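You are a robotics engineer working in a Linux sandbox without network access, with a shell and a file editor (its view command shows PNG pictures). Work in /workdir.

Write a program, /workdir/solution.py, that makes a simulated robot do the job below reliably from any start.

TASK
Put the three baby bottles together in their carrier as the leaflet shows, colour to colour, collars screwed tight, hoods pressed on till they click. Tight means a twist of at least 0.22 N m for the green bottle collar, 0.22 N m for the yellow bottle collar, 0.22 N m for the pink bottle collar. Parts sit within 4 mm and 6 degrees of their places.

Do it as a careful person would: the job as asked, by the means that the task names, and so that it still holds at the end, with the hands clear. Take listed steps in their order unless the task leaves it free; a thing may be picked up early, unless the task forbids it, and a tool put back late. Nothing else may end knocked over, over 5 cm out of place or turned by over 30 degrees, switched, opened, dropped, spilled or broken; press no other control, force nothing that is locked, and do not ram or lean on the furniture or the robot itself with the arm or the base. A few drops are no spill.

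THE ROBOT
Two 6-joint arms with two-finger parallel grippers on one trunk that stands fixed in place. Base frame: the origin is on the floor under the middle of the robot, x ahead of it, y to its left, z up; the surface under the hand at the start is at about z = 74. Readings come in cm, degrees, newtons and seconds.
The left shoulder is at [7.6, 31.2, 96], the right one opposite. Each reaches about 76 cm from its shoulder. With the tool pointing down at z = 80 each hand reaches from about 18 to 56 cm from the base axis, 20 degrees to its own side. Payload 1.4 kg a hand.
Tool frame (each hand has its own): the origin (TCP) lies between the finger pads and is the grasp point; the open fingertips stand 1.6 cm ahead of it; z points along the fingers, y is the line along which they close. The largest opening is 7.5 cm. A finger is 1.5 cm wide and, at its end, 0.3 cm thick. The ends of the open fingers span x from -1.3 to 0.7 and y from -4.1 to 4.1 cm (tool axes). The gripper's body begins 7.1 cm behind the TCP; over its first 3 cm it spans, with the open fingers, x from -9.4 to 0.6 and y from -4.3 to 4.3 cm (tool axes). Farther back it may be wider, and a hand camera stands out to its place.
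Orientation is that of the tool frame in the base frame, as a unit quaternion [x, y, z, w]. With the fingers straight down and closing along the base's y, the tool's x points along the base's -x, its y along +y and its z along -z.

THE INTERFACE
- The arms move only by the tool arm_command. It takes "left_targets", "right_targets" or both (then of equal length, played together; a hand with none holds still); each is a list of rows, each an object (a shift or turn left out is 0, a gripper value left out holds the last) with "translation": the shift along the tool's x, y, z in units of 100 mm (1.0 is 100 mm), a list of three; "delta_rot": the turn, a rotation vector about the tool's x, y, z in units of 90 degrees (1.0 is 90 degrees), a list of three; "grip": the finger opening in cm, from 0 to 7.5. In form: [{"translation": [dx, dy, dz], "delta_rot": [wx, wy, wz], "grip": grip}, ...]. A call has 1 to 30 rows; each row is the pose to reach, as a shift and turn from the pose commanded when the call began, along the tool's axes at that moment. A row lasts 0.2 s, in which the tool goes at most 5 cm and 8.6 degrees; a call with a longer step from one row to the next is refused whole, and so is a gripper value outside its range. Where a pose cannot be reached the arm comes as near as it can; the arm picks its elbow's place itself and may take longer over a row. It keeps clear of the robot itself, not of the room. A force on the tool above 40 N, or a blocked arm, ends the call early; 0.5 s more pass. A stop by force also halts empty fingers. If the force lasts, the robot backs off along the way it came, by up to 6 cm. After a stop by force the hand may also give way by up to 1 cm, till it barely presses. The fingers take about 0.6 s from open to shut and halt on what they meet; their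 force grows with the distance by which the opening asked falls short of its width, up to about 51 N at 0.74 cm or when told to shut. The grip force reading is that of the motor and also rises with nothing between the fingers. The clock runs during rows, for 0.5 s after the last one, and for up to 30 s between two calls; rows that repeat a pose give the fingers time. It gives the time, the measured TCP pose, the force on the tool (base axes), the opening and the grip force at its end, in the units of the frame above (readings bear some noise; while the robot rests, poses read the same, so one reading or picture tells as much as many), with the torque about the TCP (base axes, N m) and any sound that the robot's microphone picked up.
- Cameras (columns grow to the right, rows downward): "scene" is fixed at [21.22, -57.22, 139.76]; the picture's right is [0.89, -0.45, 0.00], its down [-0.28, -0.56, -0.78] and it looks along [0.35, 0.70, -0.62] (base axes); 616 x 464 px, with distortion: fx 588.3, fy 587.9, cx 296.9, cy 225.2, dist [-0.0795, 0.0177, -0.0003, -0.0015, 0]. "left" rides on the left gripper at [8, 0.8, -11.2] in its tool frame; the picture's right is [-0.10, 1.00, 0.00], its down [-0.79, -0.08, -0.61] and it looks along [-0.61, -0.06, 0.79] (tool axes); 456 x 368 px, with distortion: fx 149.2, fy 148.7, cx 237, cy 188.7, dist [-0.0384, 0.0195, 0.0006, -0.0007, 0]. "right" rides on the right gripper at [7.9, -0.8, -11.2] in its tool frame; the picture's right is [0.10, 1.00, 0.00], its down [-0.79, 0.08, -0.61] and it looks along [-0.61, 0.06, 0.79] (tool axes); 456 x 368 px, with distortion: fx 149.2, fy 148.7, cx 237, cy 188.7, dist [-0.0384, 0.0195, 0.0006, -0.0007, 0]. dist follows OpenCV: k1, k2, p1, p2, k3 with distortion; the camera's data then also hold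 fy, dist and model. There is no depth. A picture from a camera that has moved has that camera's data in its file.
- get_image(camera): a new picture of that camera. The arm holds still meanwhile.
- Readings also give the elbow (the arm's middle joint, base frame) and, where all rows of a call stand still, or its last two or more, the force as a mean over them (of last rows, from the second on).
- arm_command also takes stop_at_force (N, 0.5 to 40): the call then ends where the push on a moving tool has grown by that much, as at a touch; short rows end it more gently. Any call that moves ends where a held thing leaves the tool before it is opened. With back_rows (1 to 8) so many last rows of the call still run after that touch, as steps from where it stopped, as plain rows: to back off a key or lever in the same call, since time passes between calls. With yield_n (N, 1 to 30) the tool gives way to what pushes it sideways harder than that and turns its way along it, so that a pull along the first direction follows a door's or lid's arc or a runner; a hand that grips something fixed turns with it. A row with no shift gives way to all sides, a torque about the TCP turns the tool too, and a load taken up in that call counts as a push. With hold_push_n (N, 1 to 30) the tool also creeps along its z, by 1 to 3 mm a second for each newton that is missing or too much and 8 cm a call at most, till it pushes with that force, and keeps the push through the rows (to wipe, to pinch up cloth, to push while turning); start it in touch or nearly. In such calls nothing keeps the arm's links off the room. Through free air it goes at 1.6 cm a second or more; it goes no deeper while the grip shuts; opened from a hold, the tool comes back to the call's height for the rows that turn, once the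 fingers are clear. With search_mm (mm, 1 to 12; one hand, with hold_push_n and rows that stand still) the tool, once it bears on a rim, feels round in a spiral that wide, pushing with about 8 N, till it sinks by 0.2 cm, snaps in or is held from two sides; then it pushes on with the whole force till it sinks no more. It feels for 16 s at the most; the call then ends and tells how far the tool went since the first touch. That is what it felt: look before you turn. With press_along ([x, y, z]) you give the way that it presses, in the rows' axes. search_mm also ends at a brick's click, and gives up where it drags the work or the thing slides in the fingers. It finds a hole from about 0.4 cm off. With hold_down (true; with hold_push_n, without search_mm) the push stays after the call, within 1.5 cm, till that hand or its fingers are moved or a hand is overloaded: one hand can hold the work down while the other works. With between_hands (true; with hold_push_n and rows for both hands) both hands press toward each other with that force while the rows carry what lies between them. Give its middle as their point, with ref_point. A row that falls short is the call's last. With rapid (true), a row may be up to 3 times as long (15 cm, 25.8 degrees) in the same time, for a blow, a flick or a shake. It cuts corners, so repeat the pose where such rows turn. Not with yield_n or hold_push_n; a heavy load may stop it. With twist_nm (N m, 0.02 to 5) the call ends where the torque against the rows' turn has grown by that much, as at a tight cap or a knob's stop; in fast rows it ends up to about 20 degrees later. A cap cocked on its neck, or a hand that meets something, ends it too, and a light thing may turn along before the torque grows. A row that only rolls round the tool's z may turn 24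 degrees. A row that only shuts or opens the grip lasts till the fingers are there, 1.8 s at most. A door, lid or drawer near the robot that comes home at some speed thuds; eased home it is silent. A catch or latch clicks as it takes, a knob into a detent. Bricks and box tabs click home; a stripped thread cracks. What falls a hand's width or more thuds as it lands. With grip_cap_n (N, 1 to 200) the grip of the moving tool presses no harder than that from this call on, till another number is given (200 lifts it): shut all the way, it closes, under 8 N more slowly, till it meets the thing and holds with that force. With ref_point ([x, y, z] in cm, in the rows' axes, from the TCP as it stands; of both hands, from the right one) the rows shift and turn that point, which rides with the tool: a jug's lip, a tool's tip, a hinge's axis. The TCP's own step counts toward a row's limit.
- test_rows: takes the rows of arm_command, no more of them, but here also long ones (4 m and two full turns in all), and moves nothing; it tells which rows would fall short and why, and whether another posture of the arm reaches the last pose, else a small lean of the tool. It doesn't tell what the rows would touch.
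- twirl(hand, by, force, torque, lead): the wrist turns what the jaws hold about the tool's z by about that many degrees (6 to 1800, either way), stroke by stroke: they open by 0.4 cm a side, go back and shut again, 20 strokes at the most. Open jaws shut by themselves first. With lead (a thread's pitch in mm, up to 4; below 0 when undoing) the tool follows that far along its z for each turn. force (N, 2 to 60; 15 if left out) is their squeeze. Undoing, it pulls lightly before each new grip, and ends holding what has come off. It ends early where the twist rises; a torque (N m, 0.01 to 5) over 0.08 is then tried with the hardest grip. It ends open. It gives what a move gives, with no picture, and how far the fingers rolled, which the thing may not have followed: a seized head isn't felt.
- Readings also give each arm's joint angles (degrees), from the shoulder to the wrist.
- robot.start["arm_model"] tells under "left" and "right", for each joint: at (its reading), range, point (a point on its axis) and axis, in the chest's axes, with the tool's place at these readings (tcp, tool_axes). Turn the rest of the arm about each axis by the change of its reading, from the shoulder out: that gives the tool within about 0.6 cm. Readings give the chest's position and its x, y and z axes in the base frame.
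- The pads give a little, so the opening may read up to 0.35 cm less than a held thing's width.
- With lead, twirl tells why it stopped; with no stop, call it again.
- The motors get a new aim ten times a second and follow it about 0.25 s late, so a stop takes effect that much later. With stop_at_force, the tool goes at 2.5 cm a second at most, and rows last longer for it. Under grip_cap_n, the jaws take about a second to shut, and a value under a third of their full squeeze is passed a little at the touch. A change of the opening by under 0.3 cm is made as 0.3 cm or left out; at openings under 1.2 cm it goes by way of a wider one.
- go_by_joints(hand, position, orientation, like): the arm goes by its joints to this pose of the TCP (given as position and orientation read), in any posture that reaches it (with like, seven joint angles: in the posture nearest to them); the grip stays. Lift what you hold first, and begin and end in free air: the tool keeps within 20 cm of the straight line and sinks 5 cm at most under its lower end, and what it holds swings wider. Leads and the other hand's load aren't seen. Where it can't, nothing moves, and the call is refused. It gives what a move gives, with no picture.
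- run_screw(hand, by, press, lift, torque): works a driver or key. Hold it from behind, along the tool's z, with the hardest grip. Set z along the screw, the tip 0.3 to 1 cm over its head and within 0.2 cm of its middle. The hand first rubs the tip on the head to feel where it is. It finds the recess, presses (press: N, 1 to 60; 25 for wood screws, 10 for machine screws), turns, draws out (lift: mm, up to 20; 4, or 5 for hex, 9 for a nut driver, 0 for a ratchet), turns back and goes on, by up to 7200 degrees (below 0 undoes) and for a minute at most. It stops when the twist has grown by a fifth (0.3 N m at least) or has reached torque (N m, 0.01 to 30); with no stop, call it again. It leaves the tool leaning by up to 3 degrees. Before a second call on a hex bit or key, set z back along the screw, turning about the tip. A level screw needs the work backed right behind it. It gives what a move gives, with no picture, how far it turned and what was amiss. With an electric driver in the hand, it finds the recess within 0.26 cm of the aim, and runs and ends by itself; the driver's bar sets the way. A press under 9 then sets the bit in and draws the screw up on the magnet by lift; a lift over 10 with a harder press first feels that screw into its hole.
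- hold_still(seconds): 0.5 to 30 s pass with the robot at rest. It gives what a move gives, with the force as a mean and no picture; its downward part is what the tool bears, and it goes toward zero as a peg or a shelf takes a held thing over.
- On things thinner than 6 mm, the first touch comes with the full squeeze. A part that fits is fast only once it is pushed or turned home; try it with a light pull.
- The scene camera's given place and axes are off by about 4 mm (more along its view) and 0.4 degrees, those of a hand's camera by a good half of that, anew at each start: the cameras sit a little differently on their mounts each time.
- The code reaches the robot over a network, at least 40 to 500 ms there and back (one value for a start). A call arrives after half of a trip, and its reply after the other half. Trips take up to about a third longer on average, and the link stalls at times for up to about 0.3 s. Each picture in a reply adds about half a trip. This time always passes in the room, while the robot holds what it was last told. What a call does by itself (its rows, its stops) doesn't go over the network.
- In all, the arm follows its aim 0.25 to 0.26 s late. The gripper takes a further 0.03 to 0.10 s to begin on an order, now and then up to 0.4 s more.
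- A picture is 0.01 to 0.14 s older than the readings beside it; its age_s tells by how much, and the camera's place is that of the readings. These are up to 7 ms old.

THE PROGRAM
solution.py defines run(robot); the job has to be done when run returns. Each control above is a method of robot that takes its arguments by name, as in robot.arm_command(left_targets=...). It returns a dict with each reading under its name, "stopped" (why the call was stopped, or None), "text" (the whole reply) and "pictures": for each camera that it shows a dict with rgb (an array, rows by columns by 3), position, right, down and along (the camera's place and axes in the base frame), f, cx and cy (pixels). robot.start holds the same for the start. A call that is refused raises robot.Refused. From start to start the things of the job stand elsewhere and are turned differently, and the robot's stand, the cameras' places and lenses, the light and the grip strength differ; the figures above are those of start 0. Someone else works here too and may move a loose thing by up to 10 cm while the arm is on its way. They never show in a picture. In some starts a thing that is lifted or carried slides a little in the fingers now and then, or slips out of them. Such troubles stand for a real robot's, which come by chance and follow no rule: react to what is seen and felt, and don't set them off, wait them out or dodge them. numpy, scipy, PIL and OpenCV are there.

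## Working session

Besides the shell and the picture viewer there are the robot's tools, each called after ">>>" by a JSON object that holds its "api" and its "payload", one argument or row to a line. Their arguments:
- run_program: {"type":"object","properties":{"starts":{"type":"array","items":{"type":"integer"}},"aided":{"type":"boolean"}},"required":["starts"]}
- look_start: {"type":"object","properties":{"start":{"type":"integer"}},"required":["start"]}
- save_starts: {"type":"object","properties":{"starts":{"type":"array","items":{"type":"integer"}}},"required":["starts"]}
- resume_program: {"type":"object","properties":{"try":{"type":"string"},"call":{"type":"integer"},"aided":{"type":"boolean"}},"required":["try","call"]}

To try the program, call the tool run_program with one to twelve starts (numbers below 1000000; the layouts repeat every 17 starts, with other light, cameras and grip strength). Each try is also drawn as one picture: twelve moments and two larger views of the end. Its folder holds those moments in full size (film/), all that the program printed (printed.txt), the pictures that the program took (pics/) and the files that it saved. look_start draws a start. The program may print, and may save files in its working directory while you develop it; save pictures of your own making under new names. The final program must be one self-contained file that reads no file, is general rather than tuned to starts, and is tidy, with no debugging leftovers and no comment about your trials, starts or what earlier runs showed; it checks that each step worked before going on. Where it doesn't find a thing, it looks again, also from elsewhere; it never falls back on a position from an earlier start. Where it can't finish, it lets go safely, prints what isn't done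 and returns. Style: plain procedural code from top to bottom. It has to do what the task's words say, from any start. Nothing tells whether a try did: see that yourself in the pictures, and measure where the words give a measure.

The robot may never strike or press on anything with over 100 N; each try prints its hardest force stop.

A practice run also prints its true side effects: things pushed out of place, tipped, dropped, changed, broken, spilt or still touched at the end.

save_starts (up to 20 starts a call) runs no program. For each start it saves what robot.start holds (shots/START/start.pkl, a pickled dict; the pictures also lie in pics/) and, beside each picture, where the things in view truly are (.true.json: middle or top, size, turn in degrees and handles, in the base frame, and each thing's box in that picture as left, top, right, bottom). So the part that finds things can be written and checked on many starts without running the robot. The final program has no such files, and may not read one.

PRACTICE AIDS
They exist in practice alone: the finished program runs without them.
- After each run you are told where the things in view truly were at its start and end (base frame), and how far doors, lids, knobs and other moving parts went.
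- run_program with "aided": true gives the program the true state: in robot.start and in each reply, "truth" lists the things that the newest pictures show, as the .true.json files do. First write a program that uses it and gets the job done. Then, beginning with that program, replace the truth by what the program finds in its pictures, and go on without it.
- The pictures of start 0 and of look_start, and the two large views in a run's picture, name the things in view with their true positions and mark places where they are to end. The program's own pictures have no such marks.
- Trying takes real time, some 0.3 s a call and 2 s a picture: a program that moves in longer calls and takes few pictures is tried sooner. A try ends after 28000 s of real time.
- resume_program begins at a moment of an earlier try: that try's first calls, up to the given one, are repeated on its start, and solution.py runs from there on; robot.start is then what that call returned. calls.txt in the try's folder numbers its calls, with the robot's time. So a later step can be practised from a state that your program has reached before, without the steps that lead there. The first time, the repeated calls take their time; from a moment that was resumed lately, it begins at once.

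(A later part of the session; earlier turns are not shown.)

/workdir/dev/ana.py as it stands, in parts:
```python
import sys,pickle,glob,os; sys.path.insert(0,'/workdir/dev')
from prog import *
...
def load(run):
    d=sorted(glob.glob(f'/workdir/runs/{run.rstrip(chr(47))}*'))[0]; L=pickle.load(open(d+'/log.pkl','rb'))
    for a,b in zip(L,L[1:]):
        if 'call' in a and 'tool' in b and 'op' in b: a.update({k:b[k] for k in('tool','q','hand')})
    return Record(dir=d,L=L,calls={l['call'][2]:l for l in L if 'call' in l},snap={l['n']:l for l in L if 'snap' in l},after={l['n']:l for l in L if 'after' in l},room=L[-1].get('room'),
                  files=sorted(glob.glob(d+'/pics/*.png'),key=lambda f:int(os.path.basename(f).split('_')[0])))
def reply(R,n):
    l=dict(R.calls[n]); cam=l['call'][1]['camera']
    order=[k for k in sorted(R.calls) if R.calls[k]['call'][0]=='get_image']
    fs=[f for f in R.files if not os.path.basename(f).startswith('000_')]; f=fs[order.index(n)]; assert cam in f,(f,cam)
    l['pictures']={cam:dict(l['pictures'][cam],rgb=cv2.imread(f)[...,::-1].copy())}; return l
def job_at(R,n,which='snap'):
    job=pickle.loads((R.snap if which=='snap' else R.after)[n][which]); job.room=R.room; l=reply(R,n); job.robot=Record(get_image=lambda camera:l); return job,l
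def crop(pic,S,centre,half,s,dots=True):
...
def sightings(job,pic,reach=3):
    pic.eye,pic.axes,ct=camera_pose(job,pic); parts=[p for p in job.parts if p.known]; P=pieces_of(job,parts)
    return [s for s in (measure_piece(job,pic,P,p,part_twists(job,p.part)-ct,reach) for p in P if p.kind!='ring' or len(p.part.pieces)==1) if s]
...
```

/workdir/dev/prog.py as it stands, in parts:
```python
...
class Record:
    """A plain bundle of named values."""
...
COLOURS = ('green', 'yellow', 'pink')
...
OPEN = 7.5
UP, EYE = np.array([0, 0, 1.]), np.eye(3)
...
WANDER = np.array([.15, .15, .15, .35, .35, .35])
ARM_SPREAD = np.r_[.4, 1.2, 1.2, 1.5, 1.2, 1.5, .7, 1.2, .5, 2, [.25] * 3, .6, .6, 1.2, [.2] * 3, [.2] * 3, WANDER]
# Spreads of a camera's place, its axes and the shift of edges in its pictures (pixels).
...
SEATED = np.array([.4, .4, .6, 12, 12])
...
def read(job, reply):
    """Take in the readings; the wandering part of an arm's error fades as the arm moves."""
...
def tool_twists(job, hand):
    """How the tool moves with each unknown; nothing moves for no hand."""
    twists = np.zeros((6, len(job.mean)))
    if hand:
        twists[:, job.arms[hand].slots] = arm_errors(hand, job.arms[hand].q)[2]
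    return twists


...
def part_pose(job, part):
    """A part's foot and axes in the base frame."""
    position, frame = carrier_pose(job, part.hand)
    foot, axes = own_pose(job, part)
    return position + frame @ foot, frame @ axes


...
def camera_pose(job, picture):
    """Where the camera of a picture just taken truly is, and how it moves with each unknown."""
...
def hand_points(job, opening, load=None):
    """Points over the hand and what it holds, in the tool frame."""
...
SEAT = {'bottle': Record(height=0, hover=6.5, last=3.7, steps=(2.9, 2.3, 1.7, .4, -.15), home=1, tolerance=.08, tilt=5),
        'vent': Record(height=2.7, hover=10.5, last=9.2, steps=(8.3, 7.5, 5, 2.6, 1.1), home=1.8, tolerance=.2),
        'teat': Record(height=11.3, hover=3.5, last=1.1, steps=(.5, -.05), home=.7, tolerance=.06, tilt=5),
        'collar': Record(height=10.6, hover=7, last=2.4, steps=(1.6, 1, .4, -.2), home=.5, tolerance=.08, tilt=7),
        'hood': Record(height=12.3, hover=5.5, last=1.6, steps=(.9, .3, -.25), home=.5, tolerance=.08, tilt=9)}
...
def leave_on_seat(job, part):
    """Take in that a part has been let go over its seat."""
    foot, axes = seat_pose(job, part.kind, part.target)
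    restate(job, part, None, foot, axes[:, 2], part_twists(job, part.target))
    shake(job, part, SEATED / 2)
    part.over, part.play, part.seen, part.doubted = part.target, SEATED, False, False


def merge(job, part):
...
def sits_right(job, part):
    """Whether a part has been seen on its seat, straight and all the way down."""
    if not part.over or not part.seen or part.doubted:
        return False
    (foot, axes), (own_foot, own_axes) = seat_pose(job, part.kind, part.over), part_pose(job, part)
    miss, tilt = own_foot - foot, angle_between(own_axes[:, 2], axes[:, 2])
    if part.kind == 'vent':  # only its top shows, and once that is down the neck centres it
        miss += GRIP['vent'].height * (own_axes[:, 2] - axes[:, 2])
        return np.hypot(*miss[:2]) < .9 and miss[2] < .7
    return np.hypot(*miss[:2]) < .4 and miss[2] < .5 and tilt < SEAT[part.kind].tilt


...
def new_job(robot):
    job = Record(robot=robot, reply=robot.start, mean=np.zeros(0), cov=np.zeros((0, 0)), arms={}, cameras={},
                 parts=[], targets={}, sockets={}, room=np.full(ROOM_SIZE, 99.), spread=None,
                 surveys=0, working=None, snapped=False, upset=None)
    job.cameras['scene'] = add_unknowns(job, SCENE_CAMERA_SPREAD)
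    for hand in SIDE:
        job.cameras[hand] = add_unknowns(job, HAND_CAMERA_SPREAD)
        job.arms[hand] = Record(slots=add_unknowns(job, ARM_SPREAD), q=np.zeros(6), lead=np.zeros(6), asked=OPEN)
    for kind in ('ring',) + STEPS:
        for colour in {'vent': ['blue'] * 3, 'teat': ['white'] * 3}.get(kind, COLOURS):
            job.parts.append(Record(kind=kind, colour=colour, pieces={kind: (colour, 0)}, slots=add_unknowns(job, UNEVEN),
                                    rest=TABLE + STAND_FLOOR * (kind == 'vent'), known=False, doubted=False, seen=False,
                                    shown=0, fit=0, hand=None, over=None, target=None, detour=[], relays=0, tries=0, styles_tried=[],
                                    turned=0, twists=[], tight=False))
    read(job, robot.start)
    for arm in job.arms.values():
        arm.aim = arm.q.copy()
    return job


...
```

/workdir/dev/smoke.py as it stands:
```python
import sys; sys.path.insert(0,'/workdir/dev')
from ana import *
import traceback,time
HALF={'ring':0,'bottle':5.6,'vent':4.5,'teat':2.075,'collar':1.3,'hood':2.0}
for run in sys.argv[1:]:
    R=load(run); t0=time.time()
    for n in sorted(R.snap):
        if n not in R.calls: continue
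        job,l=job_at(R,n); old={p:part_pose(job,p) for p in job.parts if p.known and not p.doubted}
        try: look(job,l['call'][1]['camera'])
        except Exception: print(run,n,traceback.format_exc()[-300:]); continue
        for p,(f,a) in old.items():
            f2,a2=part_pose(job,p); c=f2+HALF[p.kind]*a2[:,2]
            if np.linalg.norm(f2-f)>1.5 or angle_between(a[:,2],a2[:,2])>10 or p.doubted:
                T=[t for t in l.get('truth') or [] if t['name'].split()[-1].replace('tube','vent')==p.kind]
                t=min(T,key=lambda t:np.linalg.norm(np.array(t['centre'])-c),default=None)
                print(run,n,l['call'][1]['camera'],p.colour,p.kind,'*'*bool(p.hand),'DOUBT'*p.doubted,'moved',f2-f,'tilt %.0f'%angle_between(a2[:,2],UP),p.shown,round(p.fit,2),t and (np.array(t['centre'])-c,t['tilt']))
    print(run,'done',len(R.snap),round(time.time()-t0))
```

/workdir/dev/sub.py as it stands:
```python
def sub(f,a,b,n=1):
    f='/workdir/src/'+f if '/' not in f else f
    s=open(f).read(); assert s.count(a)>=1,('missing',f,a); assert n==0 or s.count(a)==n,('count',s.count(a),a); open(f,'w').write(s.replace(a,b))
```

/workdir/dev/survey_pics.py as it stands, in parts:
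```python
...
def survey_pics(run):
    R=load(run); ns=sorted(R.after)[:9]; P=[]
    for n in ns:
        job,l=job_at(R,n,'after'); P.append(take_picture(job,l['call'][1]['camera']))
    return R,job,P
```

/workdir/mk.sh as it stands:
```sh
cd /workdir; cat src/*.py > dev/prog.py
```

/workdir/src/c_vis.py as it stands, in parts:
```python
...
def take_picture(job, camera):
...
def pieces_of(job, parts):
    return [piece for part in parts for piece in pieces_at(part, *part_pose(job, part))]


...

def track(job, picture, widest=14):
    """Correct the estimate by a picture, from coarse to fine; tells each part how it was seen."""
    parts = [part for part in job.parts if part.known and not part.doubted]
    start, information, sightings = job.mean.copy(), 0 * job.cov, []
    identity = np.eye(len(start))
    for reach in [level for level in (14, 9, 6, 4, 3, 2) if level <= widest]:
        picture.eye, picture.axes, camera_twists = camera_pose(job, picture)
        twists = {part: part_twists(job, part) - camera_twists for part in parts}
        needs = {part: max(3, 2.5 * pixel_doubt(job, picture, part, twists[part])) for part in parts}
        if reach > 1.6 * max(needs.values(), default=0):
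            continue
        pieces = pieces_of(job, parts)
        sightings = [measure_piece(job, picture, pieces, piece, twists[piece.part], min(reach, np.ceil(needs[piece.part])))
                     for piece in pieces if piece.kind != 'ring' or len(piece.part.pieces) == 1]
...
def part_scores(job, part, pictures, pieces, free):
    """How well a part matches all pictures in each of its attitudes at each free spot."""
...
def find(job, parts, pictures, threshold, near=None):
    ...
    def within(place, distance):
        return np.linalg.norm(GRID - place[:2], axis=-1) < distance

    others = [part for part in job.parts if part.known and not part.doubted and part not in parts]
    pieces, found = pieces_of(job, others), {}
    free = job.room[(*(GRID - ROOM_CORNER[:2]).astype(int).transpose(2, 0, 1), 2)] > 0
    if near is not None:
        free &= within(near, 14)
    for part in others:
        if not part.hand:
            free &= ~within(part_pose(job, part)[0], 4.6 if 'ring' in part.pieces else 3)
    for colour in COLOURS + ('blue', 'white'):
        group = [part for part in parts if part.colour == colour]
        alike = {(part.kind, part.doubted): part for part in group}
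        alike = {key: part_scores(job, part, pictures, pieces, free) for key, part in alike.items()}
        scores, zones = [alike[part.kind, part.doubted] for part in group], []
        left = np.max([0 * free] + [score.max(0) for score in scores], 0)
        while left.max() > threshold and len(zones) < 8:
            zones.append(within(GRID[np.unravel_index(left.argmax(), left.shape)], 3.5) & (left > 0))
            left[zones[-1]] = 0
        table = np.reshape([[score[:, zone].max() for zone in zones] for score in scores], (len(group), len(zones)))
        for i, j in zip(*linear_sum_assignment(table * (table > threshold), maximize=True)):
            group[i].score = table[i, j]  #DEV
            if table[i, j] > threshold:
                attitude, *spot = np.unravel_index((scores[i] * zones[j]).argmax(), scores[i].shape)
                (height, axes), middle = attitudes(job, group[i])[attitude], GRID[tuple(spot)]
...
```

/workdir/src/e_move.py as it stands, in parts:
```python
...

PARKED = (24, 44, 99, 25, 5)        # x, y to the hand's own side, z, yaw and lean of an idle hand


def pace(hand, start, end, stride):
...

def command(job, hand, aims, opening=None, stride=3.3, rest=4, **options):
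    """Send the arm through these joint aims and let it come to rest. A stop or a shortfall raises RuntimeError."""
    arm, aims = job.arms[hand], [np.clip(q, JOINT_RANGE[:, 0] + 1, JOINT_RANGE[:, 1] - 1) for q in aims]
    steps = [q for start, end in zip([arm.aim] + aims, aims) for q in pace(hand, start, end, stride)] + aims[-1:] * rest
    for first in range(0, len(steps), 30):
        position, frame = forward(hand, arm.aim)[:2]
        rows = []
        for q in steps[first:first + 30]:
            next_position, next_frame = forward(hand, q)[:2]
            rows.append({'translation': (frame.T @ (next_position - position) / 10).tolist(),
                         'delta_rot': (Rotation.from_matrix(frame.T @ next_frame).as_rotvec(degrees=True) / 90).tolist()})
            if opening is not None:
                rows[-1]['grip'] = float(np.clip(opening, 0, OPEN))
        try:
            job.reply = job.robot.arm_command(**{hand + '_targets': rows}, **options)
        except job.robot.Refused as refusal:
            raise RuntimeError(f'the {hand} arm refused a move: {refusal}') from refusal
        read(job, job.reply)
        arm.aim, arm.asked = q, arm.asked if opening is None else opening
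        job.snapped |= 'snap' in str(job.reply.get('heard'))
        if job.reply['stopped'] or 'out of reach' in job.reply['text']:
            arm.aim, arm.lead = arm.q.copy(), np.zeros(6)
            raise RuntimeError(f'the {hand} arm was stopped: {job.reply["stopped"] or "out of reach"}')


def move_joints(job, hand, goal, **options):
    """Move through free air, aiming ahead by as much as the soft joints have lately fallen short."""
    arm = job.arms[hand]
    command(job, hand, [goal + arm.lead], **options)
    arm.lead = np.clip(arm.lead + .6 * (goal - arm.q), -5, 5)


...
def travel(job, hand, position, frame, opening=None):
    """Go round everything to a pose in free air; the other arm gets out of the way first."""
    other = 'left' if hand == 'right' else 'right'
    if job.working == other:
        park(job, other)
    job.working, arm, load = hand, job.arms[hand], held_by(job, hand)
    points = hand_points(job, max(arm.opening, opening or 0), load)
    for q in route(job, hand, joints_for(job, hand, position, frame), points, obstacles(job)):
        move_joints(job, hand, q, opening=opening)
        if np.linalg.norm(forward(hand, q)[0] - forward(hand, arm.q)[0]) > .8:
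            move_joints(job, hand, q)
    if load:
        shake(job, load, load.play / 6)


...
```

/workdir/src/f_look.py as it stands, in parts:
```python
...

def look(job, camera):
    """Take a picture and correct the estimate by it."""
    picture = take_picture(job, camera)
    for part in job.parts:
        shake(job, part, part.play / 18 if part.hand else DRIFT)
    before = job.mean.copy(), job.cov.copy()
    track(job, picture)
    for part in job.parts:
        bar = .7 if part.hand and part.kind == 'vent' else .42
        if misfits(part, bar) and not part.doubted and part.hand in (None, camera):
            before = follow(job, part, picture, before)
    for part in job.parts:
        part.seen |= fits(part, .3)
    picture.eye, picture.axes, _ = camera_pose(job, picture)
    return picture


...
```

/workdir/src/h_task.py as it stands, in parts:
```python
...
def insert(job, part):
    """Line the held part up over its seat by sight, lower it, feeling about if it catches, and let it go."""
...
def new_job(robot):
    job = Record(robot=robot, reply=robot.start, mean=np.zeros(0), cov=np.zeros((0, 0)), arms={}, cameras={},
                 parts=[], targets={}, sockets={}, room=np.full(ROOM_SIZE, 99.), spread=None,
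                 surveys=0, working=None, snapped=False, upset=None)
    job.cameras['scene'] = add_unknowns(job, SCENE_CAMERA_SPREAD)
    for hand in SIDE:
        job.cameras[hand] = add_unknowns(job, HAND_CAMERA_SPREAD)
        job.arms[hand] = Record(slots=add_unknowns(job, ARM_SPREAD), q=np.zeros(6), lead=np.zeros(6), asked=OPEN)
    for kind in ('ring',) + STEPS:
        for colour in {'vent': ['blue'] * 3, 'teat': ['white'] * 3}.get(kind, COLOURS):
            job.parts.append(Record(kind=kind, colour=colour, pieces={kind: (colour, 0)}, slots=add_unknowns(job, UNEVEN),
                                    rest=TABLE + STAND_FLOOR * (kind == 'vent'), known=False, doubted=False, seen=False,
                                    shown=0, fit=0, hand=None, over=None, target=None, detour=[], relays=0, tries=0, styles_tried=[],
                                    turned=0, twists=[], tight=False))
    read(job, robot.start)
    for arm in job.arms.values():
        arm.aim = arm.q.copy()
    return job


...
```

```bash
cd /workdir && cat > /tmp/e1.py <<'EOF'
import sys; sys.path.insert(0,'/workdir/dev')
from sub import sub
sub('e_move.py','''        if job.reply['stopped'] or 'out of reach' in job.reply['text']:
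            arm.aim, arm.lead = arm.q.copy(), np.zeros(6)
            raise RuntimeError(f'the {hand} arm was stopped: {job.reply["stopped"] or "out of reach"}')''',
'''        if job.reply['stopped']:
            aim_afresh(arm)
            raise RuntimeError(f'the {hand} arm was stopped: {job.reply["stopped"]}')''')
sub('e_move.py','''def command(job, hand, aims, opening=None, stride=3.3, rest=4, **options):
    """Send the arm through these joint aims and let it come to rest. A stop or a shortfall raises RuntimeError."""''',
'''def aim_afresh(arm):
    """Count further moves from where the arm is now."""
    arm.aim, arm.lead = arm.q.copy(), np.zeros(6)


def command(job, hand, aims, opening=None, stride=3.3, rest=4, **options):
    """Send the arm through these joint aims and let it come to rest. A stop raises RuntimeError."""''')
sub('e_move.py','''    points = hand_points(job, max(arm.opening, opening or 0), load)
    for q in route''','''    if abs(arm.aim - arm.q).max() > 2 * MOST_LEAD:
        aim_afresh(arm)
    points = hand_points(job, max(arm.opening, opening or 0), load)
    for q in route''')
sub('e_move.py','''np.clip(arm.lead + .6 * (goal - arm.q), -5, 5)''','''np.clip(arm.lead + .6 * (goal - arm.q), -MOST_LEAD, MOST_LEAD)''')
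sub('e_move.py','''of an idle hand
''','''of an idle hand
MOST_LEAD = 5
''')
sub('h_task.py','''        arm.aim = arm.q.copy()
''','''        aim_afresh(arm)
''')
sub('h_task.py''',"q=np.zeros(6), lead=np.zeros(6), asked=OPEN","q=np.zeros(6), asked=OPEN")
sub('c_vis.py','''def track(job, picture, widest=14):''','''def track(job, picture, widest=14, guess=0):''')
sub('c_vis.py','''    identity = np.eye(len(start))
''','''    job.mean, identity = start + guess, np.eye(len(start))
''')
sub('f_look.py','''def look(job, camera):''','''def lock_on(job, picture):
    """Track a picture. While it is unsure where the camera points, begin from several guesses at that:
    the best one counts, or none if it leaves most outlines unmatched."""
    def matched(guess):
        job.mean, job.cov = mean, cov
        track(job, picture, guess=guess)
        return sum(part.shown * part.fit for part in job.parts)

    mean, cov, rows = job.mean, job.cov, np.degrees(camera_pose(job, picture)[2][3:])
    variances, ways = np.linalg.eigh(rows @ cov @ rows.T)
    guesses = [sense * cov @ rows.T @ way / np.sqrt(variance)
               for variance, way in zip(variances, ways.T) if variance > 1 for sense in (-1.5, 1.5)]
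    if not guesses:
        matched(0)
    elif matched(max([0] + guesses, key=matched)) < .5 * sum(part.shown for part in job.parts):
        job.mean, job.cov = mean, cov
        for part in job.parts:
            part.shown = 0


def look(job, camera):''')
sub('f_look.py','''    before = job.mean.copy(), job.cov.copy()
    track(job, picture)
''','''    before = job.mean.copy(), job.cov.copy()
    lock_on(job, picture)
''')
EOF
python3 /tmp/e1.py && sh mk.sh && grep -n "aim\b" src/*.py | head -30; cat > dev/lock_test.py <<'EOF'
import sys; sys.path.insert(0,'/workdir/dev')
from ana import *
import time
for run in sys.argv[1:]:
    R=load(run)
    for n in sorted(R.snap):
        if n not in R.calls: continue
        job,l=job_at(R,n); cam=l['call'][1]['camera']
        if cam=='scene': continue
        pic=Record(hand=cam,slots=job.cameras[cam],given=(np.zeros(3),EYE))
        rows=np.degrees(tool_twists(job,cam)[3:]); w=np.sqrt(np.linalg.eigvalsh(rows@job.cov@rows.T))
        if w.max()<.9: continue
        pic=take_picture(job,cam); m,c=job.mean.copy(),job.cov.copy()
        track(job,pic); a=(sum(p.shown*p.fit for p in job.parts),sum(p.shown for p in job.parts)); ra=rows@(job.mean-m)
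        job.mean,job.cov=m.copy(),c.copy(); t=time.time(); lock_on(job,pic); b=(sum(p.shown*p.fit for p in job.parts),sum(p.shown for p in job.parts))
        print(run,n,cam,'sig',w,'plain %d/%d'%a,ra,'multi %d/%d'%b,rows@(job.mean-m),'%.1fs'%(time.time()-t))
EOF
python3 dev/lock_test.py 038_start6 038_start8 038_start3 038_start4 038_start12 038_start14 038_start11 038_start1/ 2>&1 | head -60
```

```text
src/e_move.py:17:    arm.aim, arm.lead = arm.q.copy(), np.zeros(6)
src/e_move.py:23:    steps = [q for start, end in zip([arm.aim] + aims, aims) for q in pace(hand, start, end, stride)] + aims[-1:] * rest
src/e_move.py:25:        position, frame = forward(hand, arm.aim)[:2]
src/e_move.py:38:        arm.aim, arm.asked = q, arm.asked if opening is None else opening
src/e_move.py:111:    command(job, hand, [job.arms[hand].aim], opening, rest=1, **({'grip_cap_n': force} if force else {}))
src/e_move.py:167:    if abs(arm.aim - arm.q).max() > 2 * MOST_LEAD:
038_start6 5 left sig [1.4  2.   2.81] plain 146/163 [ 0.46 -1.04  0.69] multi 148/163 [ 0.43 -1.04  0.69] 0.7s
038_start6 14 right sig [1.4  2.   2.81] plain 29/196 [-6.49 -6.31  8.31] multi 0/0 [0. 0. 0.] 0.8s
038_start8 5 left sig [1.4  2.   2.81] plain 300/330 [-0.51  0.24  0.27] multi 301/330 [-0.51  0.24  0.27] 1.3s
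038_start8 14 right sig [1.4  2.   2.81] plain 218/225 [-0.74 -0.71  4.45] multi 218/225 [-0.73 -0.71  4.45] 0.9s
038_start3 5 left sig [1.4  2.   2.81] plain 176/184 [ 0.81 -2.15  0.96] multi 176/184 [ 0.81 -2.15  0.96] 0.7s
038_start3 14 right sig [1.4  2.   2.81] plain 234/240 [ 0.4  -2.59  1.69] multi 235/240 [ 0.4  -2.59  1.69] 1.0s
038_start4 5 left sig [1.4  2.   2.81] plain 160/178 [-1.17  2.28 -1.73] multi 160/178 [-1.17  2.28 -1.73] 0.7s
038_start4 14 right sig [1.4  2.   2.81] plain 201/211 [0.69 1.75 0.11] multi 201/210 [0.7  1.75 0.11] 0.8s
038_start12 5 left sig [1.4  2.   2.81] plain 157/182 [ 0.93 -1.91 -1.88] multi 158/182 [ 0.92 -1.91 -1.89] 0.8s
038_start12 14 right sig [1.4  2.   2.81] plain 198/208 [0.09 0.31 2.46] multi 200/208 [0.1  0.29 2.48] 0.9s
038_start14 5 left sig [1.4  2.   2.81] plain 36/232 [ 0.09 -2.35 -6.37] multi 171/171 [ 0.28 -3.34  2.41] 0.8s
038_start14 14 right sig [1.4  2.   2.81] plain 227/227 [-1.76  0.03  0.2 ] multi 228/228 [-1.78  0.02  0.19] 0.9s
038_start11 5 left sig [1.4  2.   2.81] plain 83/98 [ 0.61 -1.28  0.48] multi 83/98 [ 0.61 -1.28  0.5 ] 0.6s
038_start11 14 right sig [1.4  2.   2.81] plain 255/260 [ 0.07 -1.42  0.16] multi 257/262 [ 0.07 -1.42  0.17] 1.1s
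038_start1/ 5 left sig [1.4  2.   2.81] plain 150/152 [-0.56  0.64 -0.57] multi 150/152 [-0.56  0.64 -0.57] 0.7s
038_start1/ 14 right sig [1.4  2.   2.81] plain 180/185 [-2.84 -1.54  0.67] multi 181/186 [-2.85 -1.52  0.66] 0.9s
```

```bash
cd /workdir && cat > /tmp/t.py <<'EOF'
import sys; sys.path.insert(0,'/workdir/dev')
from ana import *
import itertools
R=load('038_start6')
for n in [k for k in sorted(R.snap) if k>=14][:1]:
    job,l=job_at(R,n); cam=l['call'][1]['camera']; pic=take_picture(job,cam); m,c=job.mean.copy(),job.cov.copy()
    rows=np.degrees(tool_twists(job,cam)[3:]); v,W=np.linalg.eigh(rows@c@rows.T); print(np.sqrt(v),W)
    res=[]
    for g in itertools.product((-3,-1.5,0,1.5,3),repeat=3):
        job.mean,job.cov=m,c; track(job,pic,guess=c@rows.T@W@(np.array(g)/np.sqrt(v)))
        res.append((sum(p.shown*p.fit for p in job.parts),sum(p.shown for p in job.parts),g,rows@(job.mean-m),W.T@rows@(job.mean-m)/np.sqrt(v)))
    res.sort(key=lambda r:-r[0])
    for r in res[:14]: print(r)
    job.mean,job.cov=m,c
    S=sightings(job,pic); im=crop(pic,S,[45,5,76],200,2); cv2.imwrite('view/a.png',im[...,::-1])
EOF
python3 /tmp/t.py
```

```text
[1.4  2.   2.81] [[-0.8  -0.05 -0.59]
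 [ 0.59  0.06 -0.8 ]
 [-0.08  1.    0.01]]
(np.float64(173.6245645582676), 187, (-3, 1.5, 1.5), array([ 2.63, -0.7 , -6.07]), array([-1.47, -3.11, -0.38]))
(np.float64(171.65208607912064), 186, (0, -3, 0), array([ 2.62, -0.65, -6.04]), array([-1.45, -3.1 , -0.4 ]))
(np.float64(170.67431390285492), 185, (-3, 0, 1.5), array([ 2.64, -0.68, -6.03]), array([-1.47, -3.09, -0.39]))
(np.float64(170.66302448511124), 185, (-3, -1.5, 1.5), array([ 2.64, -0.68, -6.04]), array([-1.47, -3.1 , -0.39]))
(np.float64(170.66217613220215), 185, (-1.5, -3, 1.5), array([ 2.65, -0.67, -6.03]), array([-1.47, -3.09, -0.39]))
(np.float64(170.66217613220215), 185, (-1.5, 1.5, 3), array([ 2.65, -0.68, -6.03]), array([-1.47, -3.09, -0.39]))
(np.float64(170.6584153175354), 185, (-1.5, -3, 0), array([ 2.65, -0.68, -6.04]), array([-1.47, -3.1 , -0.39]))
(np.float64(170.6584153175354), 185, (-1.5, 0, 3), array([ 2.64, -0.68, -6.04]), array([-1.47, -3.1 , -0.39]))
(np.float64(170.65821582078934), 185, (-1.5, 0, 1.5), array([ 2.65, -0.68, -6.04]), array([-1.47, -3.09, -0.39]))
(np.float64(170.65729975700378), 185, (-1.5, -1.5, 1.5), array([ 2.65, -0.68, -6.03]), array([-1.47, -3.09, -0.39]))
(np.float64(170.65220242738724), 185, (-3, 1.5, 3), array([ 2.65, -0.68, -6.03]), array([-1.47, -3.09, -0.39]))
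(np.float64(170.65219974517822), 185, (-1.5, -1.5, 0), array([ 2.65, -0.68, -6.03]), array([-1.47, -3.09, -0.39]))
(np.float64(170.6252682209015), 185, (-3, -1.5, 0), array([ 2.65, -0.67, -6.03]), array([-1.47, -3.09, -0.39]))
(np.float64(170.62378883361816), 185, (-3, -3, 1.5), array([ 2.64, -0.68, -6.04]), array([-1.47, -3.1 , -0.39]))
```

View /workdir/view/a.png

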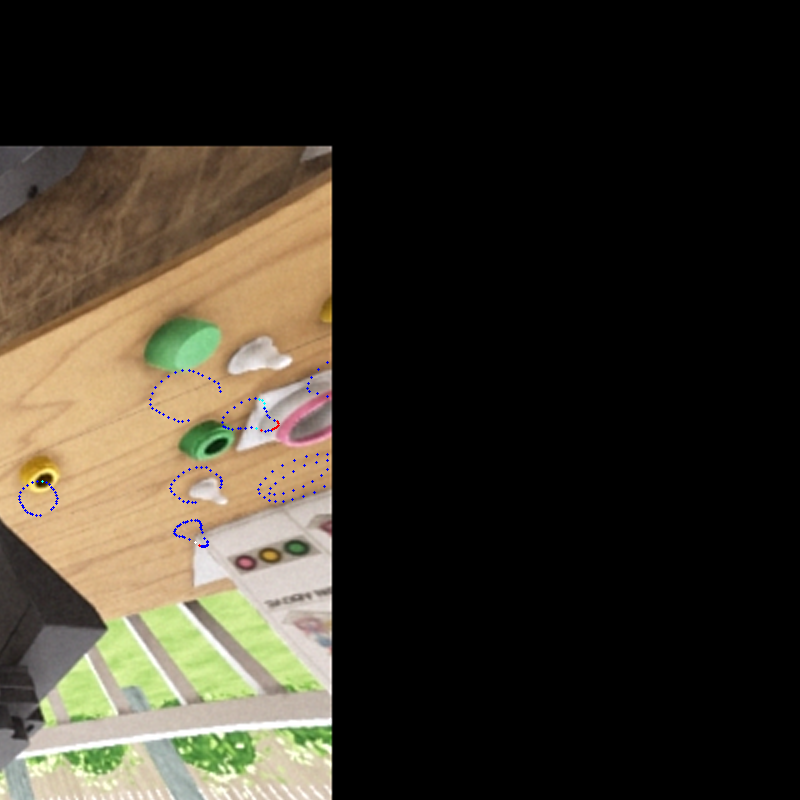

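```bash
cd /workdir && cat > /tmp/e2.py <<'EOF'
import sys,re; sys.path.insert(0,'/workdir/dev')
from sub import sub
s=open('/workdir/src/f_look.py').read()
a=s.index('def lock_on'); b=s.index('def look(')
s=s[:a]+'''def lock_on(job, picture):
    """Track a picture. While it is unsure where the camera points, several guesses at that are tried;
    if none makes most outlines match, the picture is passed over."""
    mean, cov, rows = job.mean, job.cov, np.degrees(camera_pose(job, picture)[2][3:])
    variances, ways = np.linalg.eigh(rows @ cov @ rows.T)
    if variances.max() < 1:
        track(job, picture)
        return
    steps = 1.5 * (np.argwhere(np.ones((5, 5, 5))) - 2)
    for step in sorted(steps, key=np.linalg.norm)[:57]:
        track(job, picture, guess=cov @ rows.T @ ways @ (step / np.sqrt(variances)))
        if sum(part.shown * (part.fit - .6) for part in job.parts) >= 0:
            return
        job.mean, job.cov = mean, cov
    for part in job.parts:
        part.shown = 0


'''+s[b:]
open('/workdir/src/f_look.py','w').write(s)
EOF
python3 /tmp/e2.py && sh mk.sh && python3 dev/lock_test.py 038_start6 038_start14 037_start1/ 037_start10 037_start2 037_start3 037_start4 037_start5 037_start6 037_start8 036_start0 036_start13 2>&1 | head -60
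```

```text
038_start6 5 left sig [1.4  2.   2.81] plain 146/163 [ 0.46 -1.04  0.69] multi 146/163 [ 0.46 -1.04  0.69] 0.1s
038_start6 14 right sig [1.4  2.   2.81] plain 29/196 [-6.49 -6.31  8.31] multi 170/185 [ 2.65 -0.67 -6.03] 0.8s
038_start14 5 left sig [1.4  2.   2.81] plain 36/232 [ 0.09 -2.35 -6.37] multi 171/171 [ 0.28 -3.33  2.41] 0.4s
038_start14 14 right sig [1.4  2.   2.81] plain 227/227 [-1.76  0.03  0.2 ] multi 227/227 [-1.76  0.03  0.2 ] 0.1s
037_start1/ 5 left sig [1.4  2.   2.81] plain 151/152 [-0.56  0.6  -0.52] multi 151/152 [-0.56  0.6  -0.52] 0.1s
037_start10 5 left sig [1.4  2.   2.81] plain 256/258 [1.02 0.17 1.78] multi 256/258 [1.02 0.17 1.78] 0.1s
037_start10 14 right sig [1.4  2.   2.81] plain 140/141 [ 1.87  0.89 -0.77] multi 140/141 [ 1.87  0.89 -0.77] 0.1s
037_start2 5 left sig [1.4  2.   2.81] plain 203/225 [ 0.17  2.07 -2.38] multi 203/225 [ 0.17  2.07 -2.38] 0.1s
037_start2 14 right sig [1.4  2.   2.81] plain 140/142 [ 1.6  -0.39 -5.91] multi 140/142 [ 1.6  -0.39 -5.91] 0.1s
037_start3 5 left sig [1.4  2.   2.81] plain 176/184 [ 0.81 -2.15  0.96] multi 176/184 [ 0.81 -2.15  0.96] 0.1s
037_start4 5 left sig [1.4  2.   2.81] plain 161/179 [-1.2   2.18 -1.69] multi 161/179 [-1.2   2.18 -1.69] 0.1s
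037_start5 5 left sig [1.4  2.   2.81] plain 188/196 [ 2.54 -2.01 -0.4 ] multi 188/196 [ 2.54 -2.01 -0.4 ] 0.1s
037_start5 14 right sig [1.4  2.   2.81] plain 149/150 [-0.63 -0.22 -2.11] multi 149/150 [-0.63 -0.22 -2.11] 0.1s
037_start6 5 left sig [1.4  2.   2.81] plain 147/163 [ 0.42 -1.07  0.68] multi 147/163 [ 0.42 -1.07  0.68] 0.1s
037_start6 14 right sig [1.4  2.   2.81] plain 29/195 [-6.55 -6.45  8.17] multi 147/180 [ 2.44 -0.9  -6.07] 0.5s
037_start8 5 left sig [1.4  2.   2.81] plain 302/330 [-0.51  0.23  0.27] multi 302/330 [-0.51  0.23  0.27] 0.1s
037_start8 14 right sig [1.4  2.   2.81] plain 216/225 [-0.7  -0.69  4.29] multi 216/225 [-0.7  -0.69  4.29] 0.1s
036_start0 5 left sig [1.4  2.   2.81] plain 192/205 [-0.52  0.66  2.3 ] multi 192/205 [-0.52  0.66  2.3 ] 0.1s
036_start0 14 right sig [1.4  2.   2.81] plain 147/148 [3.62 2.   0.  ] multi 147/148 [3.62 2.   0.  ] 0.1s
036_start13 5 left sig [1.4  2.   2.81] plain 69/304 [0.66 4.9  4.75] multi 279/328 [-3.12  1.16  4.51] 0.2s
036_start13 14 right sig [1.4  2.   2.81] plain 50/145 [-2.19 -6.3   3.9 ] multi 132/164 [ 1.7  -2.73 -2.45] 0.2s
```

```bash
cd /workdir && cat > /tmp/e3.py <<'EOF'
import sys,re; sys.path.insert(0,'/workdir/dev')
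from sub import sub
sub('b_est.py',".6, .6, 1.2, [.2] * 3",".6, .6, 1.9, [.2] * 3")
sub('c_vis.py','''    for part in others:
        if not part.hand:
            free &= ~within(part_pose(job, part)[0], 4.6 if 'ring' in part.pieces else 3)
    for colour in COLOURS + ('blue', 'white'):
''','''    for colour in COLOURS + ('blue', 'white'):
        if colour == 'white':  # the carrier and the leaflet are white as well
            threshold = max(threshold, .6)
        for part in others:
            if not part.hand:
                free &= ~within(part_pose(job, part)[0], 4.6 + (colour == 'white') if 'ring' in part.pieces else 3)
''')
sub('h_task.py','''tilt < SEAT[part.kind].tilt
''','''tilt < SEAT[part.kind].tilt * (.5 + .5 * part.seatings)
''')
sub('h_task.py','''    part.over, part.play, part.seen, part.doubted = part.target, SEATED, False, False
''','''    part.over, part.play, part.seen, part.doubted = part.target, SEATED, False, False
    part.seatings += 1
''')
sub('h_task.py',"relays=0, tries=0,","relays=0, seatings=0, tries=0,")
EOF
python3 /tmp/e3.py && sh mk.sh && sed -n '/^def find(/,/^# ---/p' dev/prog.py; cat dev/survey_pics.py | head -30; grep -h "^[0-9]* SURVEY" runs/03[78]*/trace.txt | grep -o "('tw', [0-9.]*)" | awk '{print $2}' | tr -d ')' | sort -n | tr '\n' ' '
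```

```text
def find(job, parts, pictures, threshold, near=None):
    """Search the table for these parts; those of one colour share its best spots out. Returns the poses found."""
    def within(place, distance):
        return np.linalg.norm(GRID - place[:2], axis=-1) < distance

    others = [part for part in job.parts if part.known and not part.doubted and part not in parts]
    pieces, found = pieces_of(job, others), {}
    free = job.room[(*(GRID - ROOM_CORNER[:2]).astype(int).transpose(2, 0, 1), 2)] > 0
    if near is not None:
        free &= within(near, 14)
    for colour in COLOURS + ('blue', 'white'):
        if colour == 'white':  # the carrier and the leaflet are white as well
            threshold = max(threshold, .6)
        for part in others:
            if not part.hand:
                free &= ~within(part_pose(job, part)[0], 4.6 + (colour == 'white') if 'ring' in part.pieces else 3)
        group = [part for part in parts if part.colour == colour]
        alike = {(part.kind, part.doubted): part for part in group}
        alike = {key: part_scores(job, part, pictures, pieces, free) for key, part in alike.items()}
        scores, zones = [alike[part.kind, part.doubted] for part in group], []
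        left = np.max([0 * free] + [score.max(0) for score in scores], 0)
        while left.max() > threshold and len(zones) < 8:
            zones.append(within(GRID[np.unravel_index(left.argmax(), left.shape)], 3.5) & (left > 0))
            left[zones[-1]] = 0
        table = np.reshape([[score[:, zone].max() for zone in zones] for score in scores], (len(group), len(zones)))
        for i, j in zip(*linear_sum_assignment(table * (table > threshold), maximize=True)):
            group[i].score = table[i, j]  #DEV
            if table[i, j] > threshold:
                attitude, *spot = np.unravel_index((scores[i] * zones[j]).argmax(), scores[i].shape)
                (height, axes), middle = attitudes(job, group[i])[attitude], GRID[tuple(spot)]
                found[group[i]] = np.r_[middle - PROFILE[group[i].kind][1:-1, 1].mean() * axes[:2, 2], height], axes
                free &= ~within(middle, 3.5)
    return found


# ---------------------------------------------------------------- room to move
import sys; sys.path.insert(0,'/workdir/dev')
from ana import *
def survey_pics(run):
    R=load(run); ns=sorted(R.after)[:9]; P=[]
    for n in ns:
        job,l=job_at(R,n,'after'); P.append(take_picture(job,l['call'][1]['camera']))
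    return R,job,P
0.47 0.48 0.48 0.49 0.5 0.51 0.52 0.52 0.52 0.52 0.52 0.53 0.53 0.53 0.54 0.54 0.54 0.55 0.55 0.55 0.55 0.55 0.55 0.56 0.56 0.57 0.57 0.58 0.58 0.58 0.58 0.61 0.65 0.66 0.66 0.66 0.78 0.8 0.81 0.85 0.85 0.86 0.87 0.88 0.89 0.91 0.92 0.92 0.92 0.92 0.93 0.93 0.94 0.94 0.94 0.95 0.95 0.95 0.96 0.97 0.97 0.97 0.97 0.98 0.98 0.98 0.98 0.98 0.98 0.98 0.98 0.99 1.0 1.0 
```

```bash
cd /workdir && cat > dev/ghost_test.py <<'EOF'
import sys; sys.path.insert(0,'/workdir/dev')
from survey_pics import *
for run in sys.argv[1:]:
    R,job,P=survey_pics(run)
    l=R.calls[sorted(R.after)[0]]; T=[np.array(t['centre']) for t in l['truth'] if t['name'].endswith('teat')]
    st=[l for l in R.L if 'step' in l][0]; job=pickle.loads(st['step']); job.room=R.room
    teats=[p for p in job.parts if p.kind=='teat']; others=[p for p in job.parts if p not in teats]
    T=[part_pose(job,p)[0] for p in teats]
    free=job.room[(*(GRID-ROOM_CORNER[:2]).astype(int).transpose(2,0,1),2)]>0
    within=lambda place,d:np.linalg.norm(GRID-place[:2],axis=-1)<d
    for p in others: free&=~within(part_pose(job,p)[0],5.6 if 'ring' in p.pieces else 3)
    t=teats[0]; t.doubted=True
    S=part_scores(job,t,P,pieces_of(job,others),free)
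    real=[round(float(S[0][within(c,2)].max()),2) for c in T]; reall=[round(float(S[1:][:,within(c,2)].max()),2) for c in T]
    m=free.copy()
    for c in T: m&=~within(c,3.5)
    gu=S[0]*m; gl=S[1:].max(0)*m
    print(run,'real up',real,'as lying',reall,'ghost up %.2f'%gu.max(),GRID[np.unravel_index(gu.argmax(),gu.shape)],'ghost lying %.2f'%gl.max(),GRID[np.unravel_index(gl.argmax(),gl.shape)],flush=True)
EOF
(python3 dev/ghost_test.py 038_start3 038_start8 038_start4 038_start12 037_start2 & python3 dev/ghost_test.py 038_start11 038_start14 038_start1/ 037_start5 037_start10 ; wait) 2>&1 | tail -20
```

```text
038_start3 real up [0.96, 0.92, 0.91] as lying [0.51, 0.52, 0.48] ghost up 0.41 [16.8 48.8] ghost lying 0.55 [16.4 48.4]
038_start11 real up [1.0, 1.0, 0.98] as lying [0.47, 0.51, 0.46] ghost up 0.40 [ 70.8 -10.4] ghost lying 0.50 [15.2 50.8]
038_start8 real up [0.99, 0.97, 0.98] as lying [0.49, 0.49, 0.47] ghost up 0.39 [72.4 -4. ] ghost lying 0.50 [71.6 -3.2]
038_start14 real up [0.81, 0.8, 0.78] as lying [0.45, 0.43, 0.46] ghost up 0.34 [17.2 -3.6] ghost lying 0.52 [17.6 -3.2]
038_start4 real up [0.98, 0.98, 0.98] as lying [0.5, 0.46, 0.56] ghost up 0.35 [ 56.8 -13.2] ghost lying 0.55 [63.6 63.6]
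038_start1/ real up [0.94, 0.94, 0.89] as lying [0.48, 0.49, 0.54] ghost up 0.39 [16.8 24.4] ghost lying 0.53 [17.6 -6. ]
038_start12 real up [0.96, 0.93, 0.86] as lying [0.55, 0.47, 0.5] ghost up 0.38 [26.  48.8] ghost lying 0.49 [14.8 51.2]
037_start5 real up [0.97, 0.98, 0.93] as lying [0.56, 0.51, 0.52] ghost up 0.37 [59.6  1.6] ghost lying 0.53 [18.4 15.2]
037_start10 real up [0.96, 0.93, 0.91] as lying [0.46, 0.45, 0.52] ghost up 0.34 [71.6 10. ] ghost lying 0.44 [70.8 11.6]
037_start2 real up [0.97, 0.94, 0.92] as lying [0.51, 0.48, 0.52] ghost up 0.44 [26.  51.6] ghost lying 0.59 [15.6 30.4]
```

```bash
cd /workdir && (timeout 500 python3 dev/smoke.py 038_start4 2>&1 | tail -8 & timeout 500 python3 dev/smoke.py 038_start14 2>&1 | tail -8; wait); python3 dev/lint.py dev/prog.py | grep -v "unused local"; cat solution.py; cp -r src old/src_039
```

```text
038_start14 531 left green collar *  moved [0.21 0.03 0.06] tilt 11 81 1.0 (array([0.11, 1.01, 0.11]), 11)
038_start14 done 170 85
038_start4 done 186 91
unused globals []
fields never read ['inner', 'normals', 'points', 'scale', 'score']
longest line 165 lines 1785
import sys; sys.path.insert(0,'/workdir/dev')
from wrap import run
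```

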